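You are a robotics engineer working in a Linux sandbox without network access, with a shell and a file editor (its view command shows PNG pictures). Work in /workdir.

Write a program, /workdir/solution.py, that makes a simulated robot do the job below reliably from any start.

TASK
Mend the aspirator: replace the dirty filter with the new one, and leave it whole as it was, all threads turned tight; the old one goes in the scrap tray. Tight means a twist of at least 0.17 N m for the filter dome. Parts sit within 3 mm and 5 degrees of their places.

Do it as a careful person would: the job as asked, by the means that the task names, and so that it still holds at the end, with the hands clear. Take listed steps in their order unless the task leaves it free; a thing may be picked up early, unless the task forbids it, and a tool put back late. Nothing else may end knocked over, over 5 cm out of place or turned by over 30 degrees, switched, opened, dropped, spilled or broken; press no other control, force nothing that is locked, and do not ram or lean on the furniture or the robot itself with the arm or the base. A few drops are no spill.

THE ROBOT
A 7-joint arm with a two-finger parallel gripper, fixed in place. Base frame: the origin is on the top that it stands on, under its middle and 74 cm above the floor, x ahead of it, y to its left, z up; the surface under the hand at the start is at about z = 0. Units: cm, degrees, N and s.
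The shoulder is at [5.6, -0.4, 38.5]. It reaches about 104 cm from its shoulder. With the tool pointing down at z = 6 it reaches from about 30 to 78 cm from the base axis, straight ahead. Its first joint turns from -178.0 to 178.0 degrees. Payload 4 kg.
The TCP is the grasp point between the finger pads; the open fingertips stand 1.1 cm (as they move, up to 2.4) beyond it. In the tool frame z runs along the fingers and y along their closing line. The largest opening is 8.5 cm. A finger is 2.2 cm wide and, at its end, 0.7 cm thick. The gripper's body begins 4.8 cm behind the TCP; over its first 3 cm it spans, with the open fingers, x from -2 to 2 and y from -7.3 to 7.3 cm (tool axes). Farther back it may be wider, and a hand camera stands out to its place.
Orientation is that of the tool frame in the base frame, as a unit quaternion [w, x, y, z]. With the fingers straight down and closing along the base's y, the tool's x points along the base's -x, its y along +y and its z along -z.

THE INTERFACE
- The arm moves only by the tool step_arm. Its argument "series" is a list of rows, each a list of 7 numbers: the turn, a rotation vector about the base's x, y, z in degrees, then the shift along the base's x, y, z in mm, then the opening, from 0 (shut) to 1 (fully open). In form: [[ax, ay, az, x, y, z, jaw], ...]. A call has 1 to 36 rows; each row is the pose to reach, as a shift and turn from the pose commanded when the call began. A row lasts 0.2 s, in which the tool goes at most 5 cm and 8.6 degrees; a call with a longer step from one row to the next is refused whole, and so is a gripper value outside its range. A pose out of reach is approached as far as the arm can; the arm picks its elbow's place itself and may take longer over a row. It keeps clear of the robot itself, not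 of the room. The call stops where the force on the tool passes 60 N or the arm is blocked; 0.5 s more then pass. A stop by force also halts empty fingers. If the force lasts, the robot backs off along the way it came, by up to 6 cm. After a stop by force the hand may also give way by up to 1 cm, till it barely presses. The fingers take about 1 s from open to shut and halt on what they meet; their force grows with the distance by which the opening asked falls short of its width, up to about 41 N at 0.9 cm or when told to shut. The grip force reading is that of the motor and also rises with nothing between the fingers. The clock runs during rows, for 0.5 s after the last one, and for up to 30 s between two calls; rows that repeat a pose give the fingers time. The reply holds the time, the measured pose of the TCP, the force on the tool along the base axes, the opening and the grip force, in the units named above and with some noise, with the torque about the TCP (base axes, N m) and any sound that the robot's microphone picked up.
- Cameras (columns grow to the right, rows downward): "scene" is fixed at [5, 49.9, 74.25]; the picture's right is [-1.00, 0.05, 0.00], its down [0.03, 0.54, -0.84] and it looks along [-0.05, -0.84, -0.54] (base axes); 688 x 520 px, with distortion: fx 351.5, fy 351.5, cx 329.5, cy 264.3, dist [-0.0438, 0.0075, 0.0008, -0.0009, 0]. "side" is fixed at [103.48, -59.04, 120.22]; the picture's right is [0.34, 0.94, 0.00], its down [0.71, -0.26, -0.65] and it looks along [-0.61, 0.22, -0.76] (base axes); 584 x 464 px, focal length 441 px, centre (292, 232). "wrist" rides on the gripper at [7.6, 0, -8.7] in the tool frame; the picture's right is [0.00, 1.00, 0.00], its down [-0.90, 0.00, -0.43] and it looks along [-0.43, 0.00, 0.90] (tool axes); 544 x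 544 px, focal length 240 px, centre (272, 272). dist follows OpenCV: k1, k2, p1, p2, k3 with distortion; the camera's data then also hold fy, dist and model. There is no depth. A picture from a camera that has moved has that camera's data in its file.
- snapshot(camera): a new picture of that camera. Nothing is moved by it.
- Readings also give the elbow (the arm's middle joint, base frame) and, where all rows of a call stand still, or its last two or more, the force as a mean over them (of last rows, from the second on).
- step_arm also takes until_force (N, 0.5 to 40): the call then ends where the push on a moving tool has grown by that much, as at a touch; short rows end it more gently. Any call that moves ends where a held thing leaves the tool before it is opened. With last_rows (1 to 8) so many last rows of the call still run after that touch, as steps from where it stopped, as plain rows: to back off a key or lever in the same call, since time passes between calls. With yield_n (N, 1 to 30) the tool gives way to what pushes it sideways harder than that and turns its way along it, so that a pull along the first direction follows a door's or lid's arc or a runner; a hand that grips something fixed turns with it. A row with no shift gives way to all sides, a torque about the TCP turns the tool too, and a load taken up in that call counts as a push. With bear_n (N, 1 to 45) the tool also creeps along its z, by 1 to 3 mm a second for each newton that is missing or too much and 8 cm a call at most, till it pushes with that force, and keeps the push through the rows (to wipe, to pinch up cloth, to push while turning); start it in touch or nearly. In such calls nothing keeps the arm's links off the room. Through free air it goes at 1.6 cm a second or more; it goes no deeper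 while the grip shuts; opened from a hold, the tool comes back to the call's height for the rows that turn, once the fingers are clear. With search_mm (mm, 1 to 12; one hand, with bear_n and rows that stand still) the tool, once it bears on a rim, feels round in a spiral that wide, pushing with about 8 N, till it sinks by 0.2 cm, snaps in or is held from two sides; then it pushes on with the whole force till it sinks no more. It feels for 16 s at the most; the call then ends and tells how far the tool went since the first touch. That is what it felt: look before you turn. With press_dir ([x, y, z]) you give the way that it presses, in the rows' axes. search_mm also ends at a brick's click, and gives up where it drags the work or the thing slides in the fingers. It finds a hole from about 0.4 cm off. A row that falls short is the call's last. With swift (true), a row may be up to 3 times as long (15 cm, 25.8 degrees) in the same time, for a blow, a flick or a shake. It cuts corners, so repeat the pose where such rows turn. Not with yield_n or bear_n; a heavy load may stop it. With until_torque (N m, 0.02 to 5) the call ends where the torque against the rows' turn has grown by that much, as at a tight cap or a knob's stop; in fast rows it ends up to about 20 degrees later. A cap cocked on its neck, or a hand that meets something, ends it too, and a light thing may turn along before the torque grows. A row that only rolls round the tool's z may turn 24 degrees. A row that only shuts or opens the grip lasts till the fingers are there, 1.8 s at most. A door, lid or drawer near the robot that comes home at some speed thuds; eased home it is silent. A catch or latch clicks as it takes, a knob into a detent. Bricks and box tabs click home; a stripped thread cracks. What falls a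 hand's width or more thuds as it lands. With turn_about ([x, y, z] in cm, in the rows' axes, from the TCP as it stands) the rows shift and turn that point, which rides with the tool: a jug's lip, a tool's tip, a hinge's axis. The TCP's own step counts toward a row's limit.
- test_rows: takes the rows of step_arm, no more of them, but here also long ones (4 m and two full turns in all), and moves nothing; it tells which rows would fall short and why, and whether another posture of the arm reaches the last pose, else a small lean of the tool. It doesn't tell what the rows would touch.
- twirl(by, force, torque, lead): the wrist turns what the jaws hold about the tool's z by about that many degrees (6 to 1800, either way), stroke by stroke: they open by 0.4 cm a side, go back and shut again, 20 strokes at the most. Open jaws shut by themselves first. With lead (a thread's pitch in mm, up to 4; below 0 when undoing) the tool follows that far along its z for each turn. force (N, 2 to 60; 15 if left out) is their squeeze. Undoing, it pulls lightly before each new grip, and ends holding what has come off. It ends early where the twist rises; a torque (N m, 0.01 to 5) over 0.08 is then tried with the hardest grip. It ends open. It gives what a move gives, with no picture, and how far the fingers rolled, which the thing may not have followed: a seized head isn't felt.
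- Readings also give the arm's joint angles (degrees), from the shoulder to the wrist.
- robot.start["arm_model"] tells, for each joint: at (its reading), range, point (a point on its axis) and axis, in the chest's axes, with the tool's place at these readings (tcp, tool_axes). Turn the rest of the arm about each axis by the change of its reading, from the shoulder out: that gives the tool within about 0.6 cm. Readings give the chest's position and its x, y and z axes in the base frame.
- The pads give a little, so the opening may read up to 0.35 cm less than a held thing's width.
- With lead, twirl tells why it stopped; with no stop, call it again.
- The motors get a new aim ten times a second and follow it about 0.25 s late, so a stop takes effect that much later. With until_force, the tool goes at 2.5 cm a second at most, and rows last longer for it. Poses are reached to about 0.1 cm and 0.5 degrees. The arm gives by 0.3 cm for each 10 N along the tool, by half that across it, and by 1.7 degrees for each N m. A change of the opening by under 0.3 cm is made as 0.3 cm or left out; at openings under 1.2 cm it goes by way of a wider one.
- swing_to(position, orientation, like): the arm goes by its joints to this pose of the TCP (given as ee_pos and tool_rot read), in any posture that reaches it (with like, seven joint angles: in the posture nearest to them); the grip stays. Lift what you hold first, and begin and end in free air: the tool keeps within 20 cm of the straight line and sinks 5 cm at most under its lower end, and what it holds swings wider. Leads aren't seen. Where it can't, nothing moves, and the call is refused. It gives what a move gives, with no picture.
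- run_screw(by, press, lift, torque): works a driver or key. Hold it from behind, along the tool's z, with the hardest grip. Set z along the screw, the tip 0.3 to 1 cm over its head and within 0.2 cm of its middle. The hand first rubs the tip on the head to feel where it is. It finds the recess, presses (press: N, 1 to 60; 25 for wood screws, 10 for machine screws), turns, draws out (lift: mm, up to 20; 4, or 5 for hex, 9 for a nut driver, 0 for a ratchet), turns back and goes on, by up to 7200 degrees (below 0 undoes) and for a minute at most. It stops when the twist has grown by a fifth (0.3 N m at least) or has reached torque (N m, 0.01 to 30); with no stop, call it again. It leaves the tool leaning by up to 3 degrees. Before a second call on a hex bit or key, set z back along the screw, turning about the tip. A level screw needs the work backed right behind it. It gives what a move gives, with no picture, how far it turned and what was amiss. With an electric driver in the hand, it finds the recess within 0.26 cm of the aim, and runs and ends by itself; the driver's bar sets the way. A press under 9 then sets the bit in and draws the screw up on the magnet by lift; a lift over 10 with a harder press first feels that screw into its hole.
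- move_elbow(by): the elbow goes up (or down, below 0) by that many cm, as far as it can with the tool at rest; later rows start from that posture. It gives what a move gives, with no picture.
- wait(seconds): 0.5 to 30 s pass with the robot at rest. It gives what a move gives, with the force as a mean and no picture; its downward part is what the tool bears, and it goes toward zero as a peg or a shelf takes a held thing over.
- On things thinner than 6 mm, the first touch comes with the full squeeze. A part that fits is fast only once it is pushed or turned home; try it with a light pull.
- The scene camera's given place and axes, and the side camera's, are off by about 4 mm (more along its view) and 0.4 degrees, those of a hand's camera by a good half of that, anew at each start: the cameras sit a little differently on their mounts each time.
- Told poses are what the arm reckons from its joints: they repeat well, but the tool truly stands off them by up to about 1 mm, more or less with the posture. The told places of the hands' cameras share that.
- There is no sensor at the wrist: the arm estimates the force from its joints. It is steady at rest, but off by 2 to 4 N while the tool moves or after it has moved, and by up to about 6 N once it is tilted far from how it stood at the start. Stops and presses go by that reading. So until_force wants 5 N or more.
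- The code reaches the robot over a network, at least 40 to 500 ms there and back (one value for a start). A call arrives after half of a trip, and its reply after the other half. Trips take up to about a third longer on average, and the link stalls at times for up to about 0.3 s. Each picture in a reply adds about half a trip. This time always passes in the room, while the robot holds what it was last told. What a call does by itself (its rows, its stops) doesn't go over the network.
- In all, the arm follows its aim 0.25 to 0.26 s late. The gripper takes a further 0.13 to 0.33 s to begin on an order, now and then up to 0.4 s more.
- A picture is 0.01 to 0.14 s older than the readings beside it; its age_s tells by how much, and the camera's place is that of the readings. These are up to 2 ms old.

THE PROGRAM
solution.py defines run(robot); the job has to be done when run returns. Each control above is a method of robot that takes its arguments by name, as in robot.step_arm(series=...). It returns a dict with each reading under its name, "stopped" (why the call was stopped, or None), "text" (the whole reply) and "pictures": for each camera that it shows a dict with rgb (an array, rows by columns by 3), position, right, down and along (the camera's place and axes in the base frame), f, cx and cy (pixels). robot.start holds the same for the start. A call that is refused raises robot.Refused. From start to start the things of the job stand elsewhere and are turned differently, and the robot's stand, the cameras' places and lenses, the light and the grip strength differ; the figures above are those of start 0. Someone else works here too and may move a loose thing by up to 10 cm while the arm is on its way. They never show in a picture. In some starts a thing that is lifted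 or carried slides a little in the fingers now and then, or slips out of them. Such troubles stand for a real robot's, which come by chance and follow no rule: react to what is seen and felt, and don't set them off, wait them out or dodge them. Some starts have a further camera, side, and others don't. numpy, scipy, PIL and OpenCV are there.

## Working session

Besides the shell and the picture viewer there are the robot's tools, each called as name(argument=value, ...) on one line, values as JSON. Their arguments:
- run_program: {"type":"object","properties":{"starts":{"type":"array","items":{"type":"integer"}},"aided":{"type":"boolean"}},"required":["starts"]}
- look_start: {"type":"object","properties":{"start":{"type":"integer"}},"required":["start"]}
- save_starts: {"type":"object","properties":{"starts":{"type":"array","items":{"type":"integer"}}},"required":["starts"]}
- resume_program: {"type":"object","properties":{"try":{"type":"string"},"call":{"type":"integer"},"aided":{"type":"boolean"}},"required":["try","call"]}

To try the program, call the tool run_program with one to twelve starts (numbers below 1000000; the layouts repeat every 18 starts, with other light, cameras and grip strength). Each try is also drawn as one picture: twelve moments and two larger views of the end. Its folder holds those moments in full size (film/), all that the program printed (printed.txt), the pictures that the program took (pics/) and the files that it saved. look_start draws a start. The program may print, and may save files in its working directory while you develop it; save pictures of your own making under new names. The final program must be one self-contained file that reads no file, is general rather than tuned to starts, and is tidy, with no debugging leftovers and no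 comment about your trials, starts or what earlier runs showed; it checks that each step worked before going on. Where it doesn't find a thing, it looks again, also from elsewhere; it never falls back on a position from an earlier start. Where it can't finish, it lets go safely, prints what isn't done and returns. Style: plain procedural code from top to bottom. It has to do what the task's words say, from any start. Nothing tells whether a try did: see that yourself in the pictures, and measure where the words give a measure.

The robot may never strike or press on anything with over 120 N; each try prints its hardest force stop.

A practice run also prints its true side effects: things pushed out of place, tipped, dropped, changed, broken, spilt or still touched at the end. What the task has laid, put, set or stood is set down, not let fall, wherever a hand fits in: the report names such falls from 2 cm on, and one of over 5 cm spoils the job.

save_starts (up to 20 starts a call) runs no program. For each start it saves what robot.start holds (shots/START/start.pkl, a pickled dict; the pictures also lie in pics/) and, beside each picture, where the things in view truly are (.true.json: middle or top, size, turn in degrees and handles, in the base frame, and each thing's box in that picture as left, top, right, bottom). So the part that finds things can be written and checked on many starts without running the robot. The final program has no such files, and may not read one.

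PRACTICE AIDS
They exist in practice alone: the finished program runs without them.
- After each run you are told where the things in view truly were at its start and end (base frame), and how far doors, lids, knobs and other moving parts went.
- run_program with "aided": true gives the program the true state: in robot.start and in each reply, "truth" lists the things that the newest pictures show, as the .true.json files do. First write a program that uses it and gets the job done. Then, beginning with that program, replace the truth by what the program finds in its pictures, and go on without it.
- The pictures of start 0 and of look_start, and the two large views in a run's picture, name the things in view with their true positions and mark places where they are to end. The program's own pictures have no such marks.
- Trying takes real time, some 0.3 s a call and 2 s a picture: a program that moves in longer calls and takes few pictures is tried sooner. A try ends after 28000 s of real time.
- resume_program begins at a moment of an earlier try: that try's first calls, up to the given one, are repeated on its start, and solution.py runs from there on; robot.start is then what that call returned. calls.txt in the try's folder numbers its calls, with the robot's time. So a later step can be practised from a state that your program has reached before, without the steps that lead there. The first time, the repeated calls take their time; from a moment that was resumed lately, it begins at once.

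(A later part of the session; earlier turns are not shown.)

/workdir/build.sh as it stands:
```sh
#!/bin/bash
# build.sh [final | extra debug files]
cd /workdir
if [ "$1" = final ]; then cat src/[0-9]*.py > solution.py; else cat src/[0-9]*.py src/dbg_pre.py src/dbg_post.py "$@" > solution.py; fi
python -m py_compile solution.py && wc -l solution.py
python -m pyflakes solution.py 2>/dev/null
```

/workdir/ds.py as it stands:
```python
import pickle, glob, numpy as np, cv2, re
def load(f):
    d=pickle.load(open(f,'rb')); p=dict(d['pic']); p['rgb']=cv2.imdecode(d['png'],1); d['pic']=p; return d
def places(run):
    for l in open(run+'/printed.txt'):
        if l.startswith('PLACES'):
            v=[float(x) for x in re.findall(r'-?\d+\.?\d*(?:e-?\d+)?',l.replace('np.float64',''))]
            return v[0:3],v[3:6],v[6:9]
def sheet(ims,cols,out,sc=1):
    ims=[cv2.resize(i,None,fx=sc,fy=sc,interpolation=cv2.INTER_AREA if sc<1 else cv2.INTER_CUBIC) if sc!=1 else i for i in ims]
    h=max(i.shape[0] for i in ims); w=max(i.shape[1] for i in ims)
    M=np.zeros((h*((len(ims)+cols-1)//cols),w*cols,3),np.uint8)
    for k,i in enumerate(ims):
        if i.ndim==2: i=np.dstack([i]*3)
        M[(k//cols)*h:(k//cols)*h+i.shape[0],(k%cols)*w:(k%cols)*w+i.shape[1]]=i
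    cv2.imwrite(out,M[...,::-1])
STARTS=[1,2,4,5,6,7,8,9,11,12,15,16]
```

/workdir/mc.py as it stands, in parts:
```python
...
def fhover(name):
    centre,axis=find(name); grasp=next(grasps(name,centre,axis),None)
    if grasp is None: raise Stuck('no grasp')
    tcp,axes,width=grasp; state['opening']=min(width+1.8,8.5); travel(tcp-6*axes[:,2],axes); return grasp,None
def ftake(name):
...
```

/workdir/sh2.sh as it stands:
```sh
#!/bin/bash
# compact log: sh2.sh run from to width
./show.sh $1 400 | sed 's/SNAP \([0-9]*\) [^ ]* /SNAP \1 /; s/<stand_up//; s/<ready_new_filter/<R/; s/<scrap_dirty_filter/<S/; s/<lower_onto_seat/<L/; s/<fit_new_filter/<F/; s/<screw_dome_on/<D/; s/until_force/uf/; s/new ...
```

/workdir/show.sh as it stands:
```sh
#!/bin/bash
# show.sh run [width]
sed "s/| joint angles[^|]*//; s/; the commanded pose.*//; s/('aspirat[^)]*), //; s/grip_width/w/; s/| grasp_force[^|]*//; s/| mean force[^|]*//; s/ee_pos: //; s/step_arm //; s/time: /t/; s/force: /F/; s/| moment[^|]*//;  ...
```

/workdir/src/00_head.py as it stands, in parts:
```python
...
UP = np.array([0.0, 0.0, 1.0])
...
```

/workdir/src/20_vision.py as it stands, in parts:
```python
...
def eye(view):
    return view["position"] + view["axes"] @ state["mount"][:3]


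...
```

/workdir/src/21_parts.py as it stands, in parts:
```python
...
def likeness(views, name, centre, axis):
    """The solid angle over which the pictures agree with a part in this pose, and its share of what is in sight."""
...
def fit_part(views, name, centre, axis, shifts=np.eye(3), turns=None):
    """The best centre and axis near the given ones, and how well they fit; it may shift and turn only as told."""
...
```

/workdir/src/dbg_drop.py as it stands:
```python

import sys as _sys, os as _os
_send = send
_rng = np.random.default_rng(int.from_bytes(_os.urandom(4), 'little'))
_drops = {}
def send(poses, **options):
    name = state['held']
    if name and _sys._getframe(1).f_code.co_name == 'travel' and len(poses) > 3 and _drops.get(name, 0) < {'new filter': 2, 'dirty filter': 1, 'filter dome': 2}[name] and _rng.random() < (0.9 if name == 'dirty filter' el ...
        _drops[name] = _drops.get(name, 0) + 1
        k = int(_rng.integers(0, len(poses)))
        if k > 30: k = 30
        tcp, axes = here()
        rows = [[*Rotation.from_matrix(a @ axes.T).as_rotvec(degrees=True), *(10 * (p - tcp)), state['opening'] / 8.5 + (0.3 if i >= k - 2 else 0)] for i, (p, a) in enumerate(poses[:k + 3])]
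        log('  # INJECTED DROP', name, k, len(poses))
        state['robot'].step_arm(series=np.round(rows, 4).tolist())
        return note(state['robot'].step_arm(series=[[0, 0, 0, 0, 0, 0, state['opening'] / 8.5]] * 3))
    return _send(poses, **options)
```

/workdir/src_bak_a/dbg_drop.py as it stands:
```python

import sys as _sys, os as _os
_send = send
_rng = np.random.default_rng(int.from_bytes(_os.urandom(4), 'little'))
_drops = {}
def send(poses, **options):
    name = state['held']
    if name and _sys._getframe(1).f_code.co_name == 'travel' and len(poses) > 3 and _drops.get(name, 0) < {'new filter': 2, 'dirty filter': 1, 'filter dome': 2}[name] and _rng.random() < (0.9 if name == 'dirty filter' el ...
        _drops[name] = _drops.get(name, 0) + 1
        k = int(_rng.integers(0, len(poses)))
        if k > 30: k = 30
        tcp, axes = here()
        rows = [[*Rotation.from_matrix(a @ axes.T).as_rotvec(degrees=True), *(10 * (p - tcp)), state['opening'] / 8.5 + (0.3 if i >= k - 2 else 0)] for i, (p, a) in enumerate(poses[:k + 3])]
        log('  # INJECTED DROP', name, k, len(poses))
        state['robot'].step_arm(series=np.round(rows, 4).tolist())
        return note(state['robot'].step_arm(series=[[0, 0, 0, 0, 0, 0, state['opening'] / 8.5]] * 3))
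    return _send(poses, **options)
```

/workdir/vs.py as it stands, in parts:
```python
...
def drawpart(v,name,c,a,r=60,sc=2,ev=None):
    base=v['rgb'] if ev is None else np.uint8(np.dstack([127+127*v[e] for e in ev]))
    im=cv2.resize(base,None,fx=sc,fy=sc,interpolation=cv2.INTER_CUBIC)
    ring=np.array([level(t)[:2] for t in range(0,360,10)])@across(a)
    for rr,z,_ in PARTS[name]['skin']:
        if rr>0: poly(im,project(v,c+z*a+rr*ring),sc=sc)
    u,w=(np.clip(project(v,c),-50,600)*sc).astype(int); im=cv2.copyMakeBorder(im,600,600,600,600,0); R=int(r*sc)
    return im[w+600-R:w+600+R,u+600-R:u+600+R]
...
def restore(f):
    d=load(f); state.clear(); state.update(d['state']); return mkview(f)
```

```bash
cd /workdir; sed -i "s/tcp,axes,width=grasp; state\['opening'\]=min(width+1.8,8.5)/tcp,axes,state['opening']=grasp/" mc.py; (timeout 550 python mc.py 1 "new filter" 10 near > a.txt 2>&1 & timeout 550 python mc.py 2 "filter dome" 8 near > b.txt 2>&1; wait); cat a.txt b.txt | cut -c1-150
```

```text
1 t2 [0 0 5 5]
2 t2 [0 1 4 5]
4 t2 [0 0 2 8]
5 t1 [0 2 2 6]
6 t3 [0 0 2 8]
7 t2 [0 0 3 6]
     ('stand', 'no grasp', 0, [-11.0, 1.0], 49, 39, 91, 1)
8 t2 [0 2 4 4]
9 t2 [0 0 4 6]
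11 t2 [0 0 6 4]
12 t2 [0 0 4 6]
15 t2 [0 2 2 6]
16 t2 [0 1 4 5]
Counter({'rows': 13985, 'takes': 299, 'views2': 108, 'views1': 12})
1 t1 [0 0 2 6]
2 t2 [0 1 5 2]
4 t2 [0 1 3 4]
5 t1 [0 1 4 3]
6 t1 [0 3 1 4]
7 t2 [0 0 0 8]
8 t1 [0 1 4 3]
9 t1 [0 1 3 4]
11 t2 [0 0 1 7]
12 t2 [0 0 3 5]
15 t2 [0 2 2 4]
16 t2 [0 0 1 7]
Counter({'rows': 10929, 'takes': 239, 'views2': 85, 'views1': 11})
```

```bash
cd /workdir; (timeout 550 python mc.py 3 "new filter" 60 near > a.txt 2>&1 & timeout 550 python mc.py 4 "filter dome" 50 near > b.txt 2>&1; wait); cat a.txt b.txt | grep -v "^[0-9]" | cut -c1-150
```

```text
     ('stand', 'no grasp', 0, [19.0, 3.0], 40, -178, -44, 0)
     ('stand', 'no grasp', 0, [-11.0, 4.0], 54, -145, 18, 1)
Counter({'rows': 86373, 'takes': 1841, 'views2': 634, 'views1': 85, 'views0': 1})
Counter({'rows': 67549, 'takes': 1484, 'views2': 537, 'views1': 63})
```

```bash
cd /workdir; ./build.sh src/dbg_drop.py; true
```

```text
1307 solution.py
```

run_program(starts=[1,2,4,6,7,9,13,16], aided=true)

```text
start 1: the program ran to its end; ended at 621 s after 214 calls; force stops 0; side effects: none; picture: runs/021_start1/film.png
truly, at the start (base frame, cm): aspirator middle [60.7, -11.2, 4.2], turned 143.0 degrees; new filter middle [70.5, -24.6, 2.3], turned -147.0 degrees; filter dome middle [56.5, -8.8, 9.1], turned 143.0 degrees; dirty filter middle [56.5, -8.8, 9.1], turned 143.0 degrees; scrap tray top [41.9, 0.1, 0.4], turned 133.0 degrees; scrap tray middle [41.9, 0.1, 1.4], turned 133.0 degrees
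truly, at the end (base frame, cm): aspirator middle [60.7, -11.2, 4.2], turned 143.0 degrees; new filter middle [56.5, -8.7, 9.1], turned 151.0 degrees; filter dome middle [56.5, -8.7, 9.1], turned -100.0 degrees; dirty filter middle [42.0, 0.1, 1.8], turned 90.0 degrees; scrap tray top [41.9, 0.1, 0.4], turned 133.0 degrees; filter leaflet middle [38.8, -26.6, 13.3], turned 148.0 degrees; scrap tray middle [41.9, 0.1, 1.4], turned 133.0 degrees; filter board middle [70.3, -27.3, 0.5], turned 139.0 degrees
The new filter is in, the dome is tight and the dirty filter is in the scrap tray.

start 2: the program ran to its end; ended at 590 s after 187 calls; force stops 0; side effects: none; picture: runs/021_start2/film.png
truly, at the start (base frame, cm): aspirator middle [36.4, 48.7, 4.2], turned 92.0 degrees; new filter middle [30.9, 23.2, 1.9], turned -154.0 degrees; filter dome middle [35.6, 53.4, 9.1], turned 92.0 degrees; dirty filter middle [35.6, 53.4, 9.1], turned 92.0 degrees; scrap tray top [32.9, 73.2, 0.4], turned 82.0 degrees; filter leaflet middle [10.5, 49.8, 13.3], turned 87.0 degrees
truly, at the end (base frame, cm): aspirator middle [36.2, 48.6, 4.2], turned 93.0 degrees; new filter middle [35.4, 53.4, 9.1], turned 31.0 degrees; filter dome middle [35.4, 53.4, 9.1], turned 86.0 degrees; dirty filter middle [33.5, 73.9, 1.8], turned -21.0 degrees; scrap tray top [32.9, 73.2, 0.4], turned 82.0 degrees; filter leaflet middle [10.5, 49.8, 13.3], turned 87.0 degrees; scrap tray middle [32.9, 73.2, 1.4], turned 82.0 degrees; filter board middle [33.3, 29.6, 0.5], turned 97.0 degrees
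The new filter is in, the dome is tight and the dirty filter is in the scrap tray.

start 4: the program ran to its end; ended at 473 s after 178 calls; force stops 0; side effects: none; picture: runs/021_start4/film.png
truly, at the start (base frame, cm): aspirator middle [61.5, -12.3, 4.2], turned 152.0 degrees; new filter middle [74.4, -27.7, 2.3], turned 42.0 degrees; filter dome middle [57.0, -10.6, 9.1], turned 152.0 degrees; dirty filter middle [57.0, -10.6, 9.1], turned 152.0 degrees; scrap tray top [43.8, -0.5, 0.4], turned 126.0 degrees; scrap tray middle [43.8, -0.5, 1.4], turned 126.0 degrees; filter leaflet middle [40.4, -26.9, 13.3], turned 145.0 degrees
truly, at the end (base frame, cm): aspirator middle [61.5, -12.3, 4.2], turned 152.0 degrees; new filter middle [57.0, -10.6, 9.1], turned 18.0 degrees; filter dome middle [57.0, -10.6, 9.1], turned -26.0 degrees; dirty filter middle [44.1, -0.4, 1.8], turned 89.0 degrees; scrap tray top [43.8, -0.5, 0.4], turned 126.0 degrees; filter leaflet middle [40.4, -26.9, 13.3], turned 145.0 degrees; scrap tray middle [43.8, -0.5, 1.4], turned 126.0 degrees; filter board middle [74.2, -30.9, 0.5], turned 119.0 degrees
The new filter is in, the dome is tight and the dirty filter is in the scrap tray.

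start 6: the program ran to its end; ended at 463 s after 162 calls; force stops 0; side effects: none; picture: runs/021_start6/film.png
truly, at the start (base frame, cm): aspirator middle [6.4, -60.3, 4.2], turned -42.0 degrees; new filter middle [1.1, -36.6, 2.3], turned 21.0 degrees; filter dome middle [10.4, -63.1, 9.1], turned -42.0 degrees; dirty filter middle [10.4, -63.1, 9.1], turned -42.0 degrees; scrap tray top [30.1, -71.0, 0.4], turned -79.0 degrees; filter board middle [-0.4, -39.2, 0.5], turned -39.0 degrees
truly, at the end (base frame, cm): aspirator middle [6.6, -60.1, 4.2], turned -41.0 degrees; new filter middle [10.6, -62.8, 9.1], turned -60.0 degrees; filter dome middle [10.6, -62.8, 9.1], turned 15.0 degrees; dirty filter middle [30.2, -71.0, 1.8], turned -161.0 degrees; scrap tray top [30.1, -71.0, 0.4], turned -79.0 degrees; filter leaflet middle [34.2, -44.8, 13.3], turned -52.0 degrees; scrap tray middle [30.1, -71.0, 1.4], turned -79.0 degrees; filter board middle [-0.4, -39.2, 0.5], turned -39.0 degrees
The new filter is in, the dome is tight and the dirty filter is in the scrap tray.

start 7: the program ran to its end; ended at 546 s after 195 calls; force stops 0; side effects: none; picture: runs/021_start7/film.png
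truly, at the start (base frame, cm): aspirator middle [13.3, -57.0, 4.2], turned -39.0 degrees; new filter middle [9.1, -44.0, 1.4], turned -28.0 degrees; filter dome middle [17.4, -59.6, 9.1], turned -39.0 degrees; dirty filter middle [17.4, -59.6, 9.1], turned -39.0 degrees; scrap tray top [30.5, -71.8, 0.4], turned -62.0 degrees; filter leaflet middle [37.4, -50.4, 13.3], turned -40.0 degrees
truly, at the end (base frame, cm): aspirator middle [13.4, -56.9, 4.2], turned -38.0 degrees; new filter middle [17.5, -59.5, 9.1], turned 12.0 degrees; filter dome middle [17.5, -59.5, 9.1], turned -167.0 degrees; dirty filter middle [30.5, -72.1, 1.8], turned 18.0 degrees; scrap tray top [30.5, -71.8, 0.4], turned -62.0 degrees; filter leaflet middle [37.4, -50.4, 13.3], turned -40.0 degrees; scrap tray middle [30.5, -71.8, 1.4], turned -62.0 degrees; filter board middle [-0.3, -44.5, 0.5], turned -36.0 degrees
The new filter is in, the dome is tight and the dirty filter is in the scrap tray.

start 9: the program ran to its end; ended at 914 s after 332 calls; force stops 0; side effects: none; picture: runs/021_start9/film.png
truly, at the start (base frame, cm): aspirator middle [50.6, -6.7, 4.2], turned 145.0 degrees; new filter middle [64.0, -23.0, 2.3], turned 116.0 degrees; filter dome middle [46.3, -4.4, 9.1], turned 145.0 degrees; dirty filter middle [46.3, -4.4, 9.1], turned 145.0 degrees; scrap tray top [34.1, 4.5, 0.4], turned 135.0 degrees; filter leaflet middle [27.1, -23.8, 13.3], turned 137.0 degrees; filter board middle [61.7, -23.0, 0.5], turned 124.0 degrees; scrap tray middle [34.1, 4.5, 1.4], turned 135.0 degrees
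truly, at the end (base frame, cm): aspirator middle [50.6, -6.6, 4.2], turned 145.0 degrees; new filter middle [46.3, -4.4, 9.1], turned 133.0 degrees; filter dome middle [46.3, -4.4, 9.1], turned 136.0 degrees; dirty filter middle [34.1, 4.6, 2.5], turned 134.0 degrees; scrap tray top [34.1, 4.5, 0.4], turned 135.0 degrees; scrap tray middle [34.1, 4.5, 1.4], turned 135.0 degrees; filter leaflet middle [27.1, -23.8, 13.3], turned 137.0 degrees; filter board middle [61.7, -23.0, 0.5], turned 124.0 degrees
The new filter is in, the dome is tight and the dirty filter is in the scrap tray.

start 13: the program ran to its end; ended at 529 s after 197 calls; force stops 0; side effects: peel dirty was dropped, not set down; picture: runs/021_start13/film.png
truly, at the start (base frame, cm): aspirator middle [60.1, -9.8, 4.2], turned 134.0 degrees; new filter middle [74.9, -29.2, 2.3], turned 14.0 degrees; filter dome middle [56.4, -6.8, 9.1], turned 134.0 degrees; dirty filter middle [56.4, -6.8, 9.1], turned 134.0 degrees; scrap tray top [43.1, -0.7, 0.4], turned 135.0 degrees; scrap tray middle [43.1, -0.7, 1.4], turned 135.0 degrees
truly, at the end (base frame, cm): aspirator middle [60.0, -9.9, 4.2], turned 134.0 degrees; new filter middle [56.2, -6.8, 9.1], turned 110.0 degrees; filter dome middle [56.2, -6.8, 9.1], turned 63.0 degrees; dirty filter middle [45.8, -2.2, 2.5], turned 156.0 degrees; scrap tray top [43.1, -0.7, 0.4], turned 135.0 degrees; filter leaflet middle [46.8, -30.1, 13.3], turned 131.0 degrees; scrap tray middle [43.1, -0.7, 1.4], turned 135.0 degrees; filter board middle [70.6, -28.7, 0.5], turned 136.0 degrees
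The new filter is in, the dome is tight and the dirty filter is in the scrap tray.

start 16: the program ran to its end; ended at 344 s after 122 calls; force stops 0; side effects: peel dome on the floor; picture: runs/021_start16/film.png
truly, at the start (base frame, cm): aspirator middle [55.5, -16.3, 4.2], turned 127.0 degrees; new filter middle [66.8, -35.6, 2.3], turned -81.0 degrees; filter dome middle [52.1, -12.9, 9.1], turned 127.0 degrees; dirty filter middle [52.1, -12.9, 9.1], turned 127.0 degrees; scrap tray top [35.5, -2.6, 0.4], turned 122.0 degrees
truly, at the end (base frame, cm): aspirator middle [55.5, -16.3, 4.2], turned 127.0 degrees; new filter middle [57.6, -42.6, 2.1], turned -140.0 degrees; filter dome middle [65.1, 94.1, -71.4], turned 9.0 degrees; dirty filter middle [52.1, -12.9, 9.1], turned 127.0 degrees; scrap tray top [35.5, -2.6, 0.4], turned 122.0 degrees; scrap tray middle [35.5, -2.6, 1.4], turned 122.0 degrees; filter leaflet middle [29.3, -35.0, 13.3], turned 124.0 degrees; filter board middle [63.4, -33.3, 0.5], turned 133.0 degrees
Stopped, as the filter dome is nowhere to be seen. Not done: taking the dome off; putting the dirty filter in the scrap tray; pressing the new filter on; screwing the dome tight; taking the hand clear.
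```

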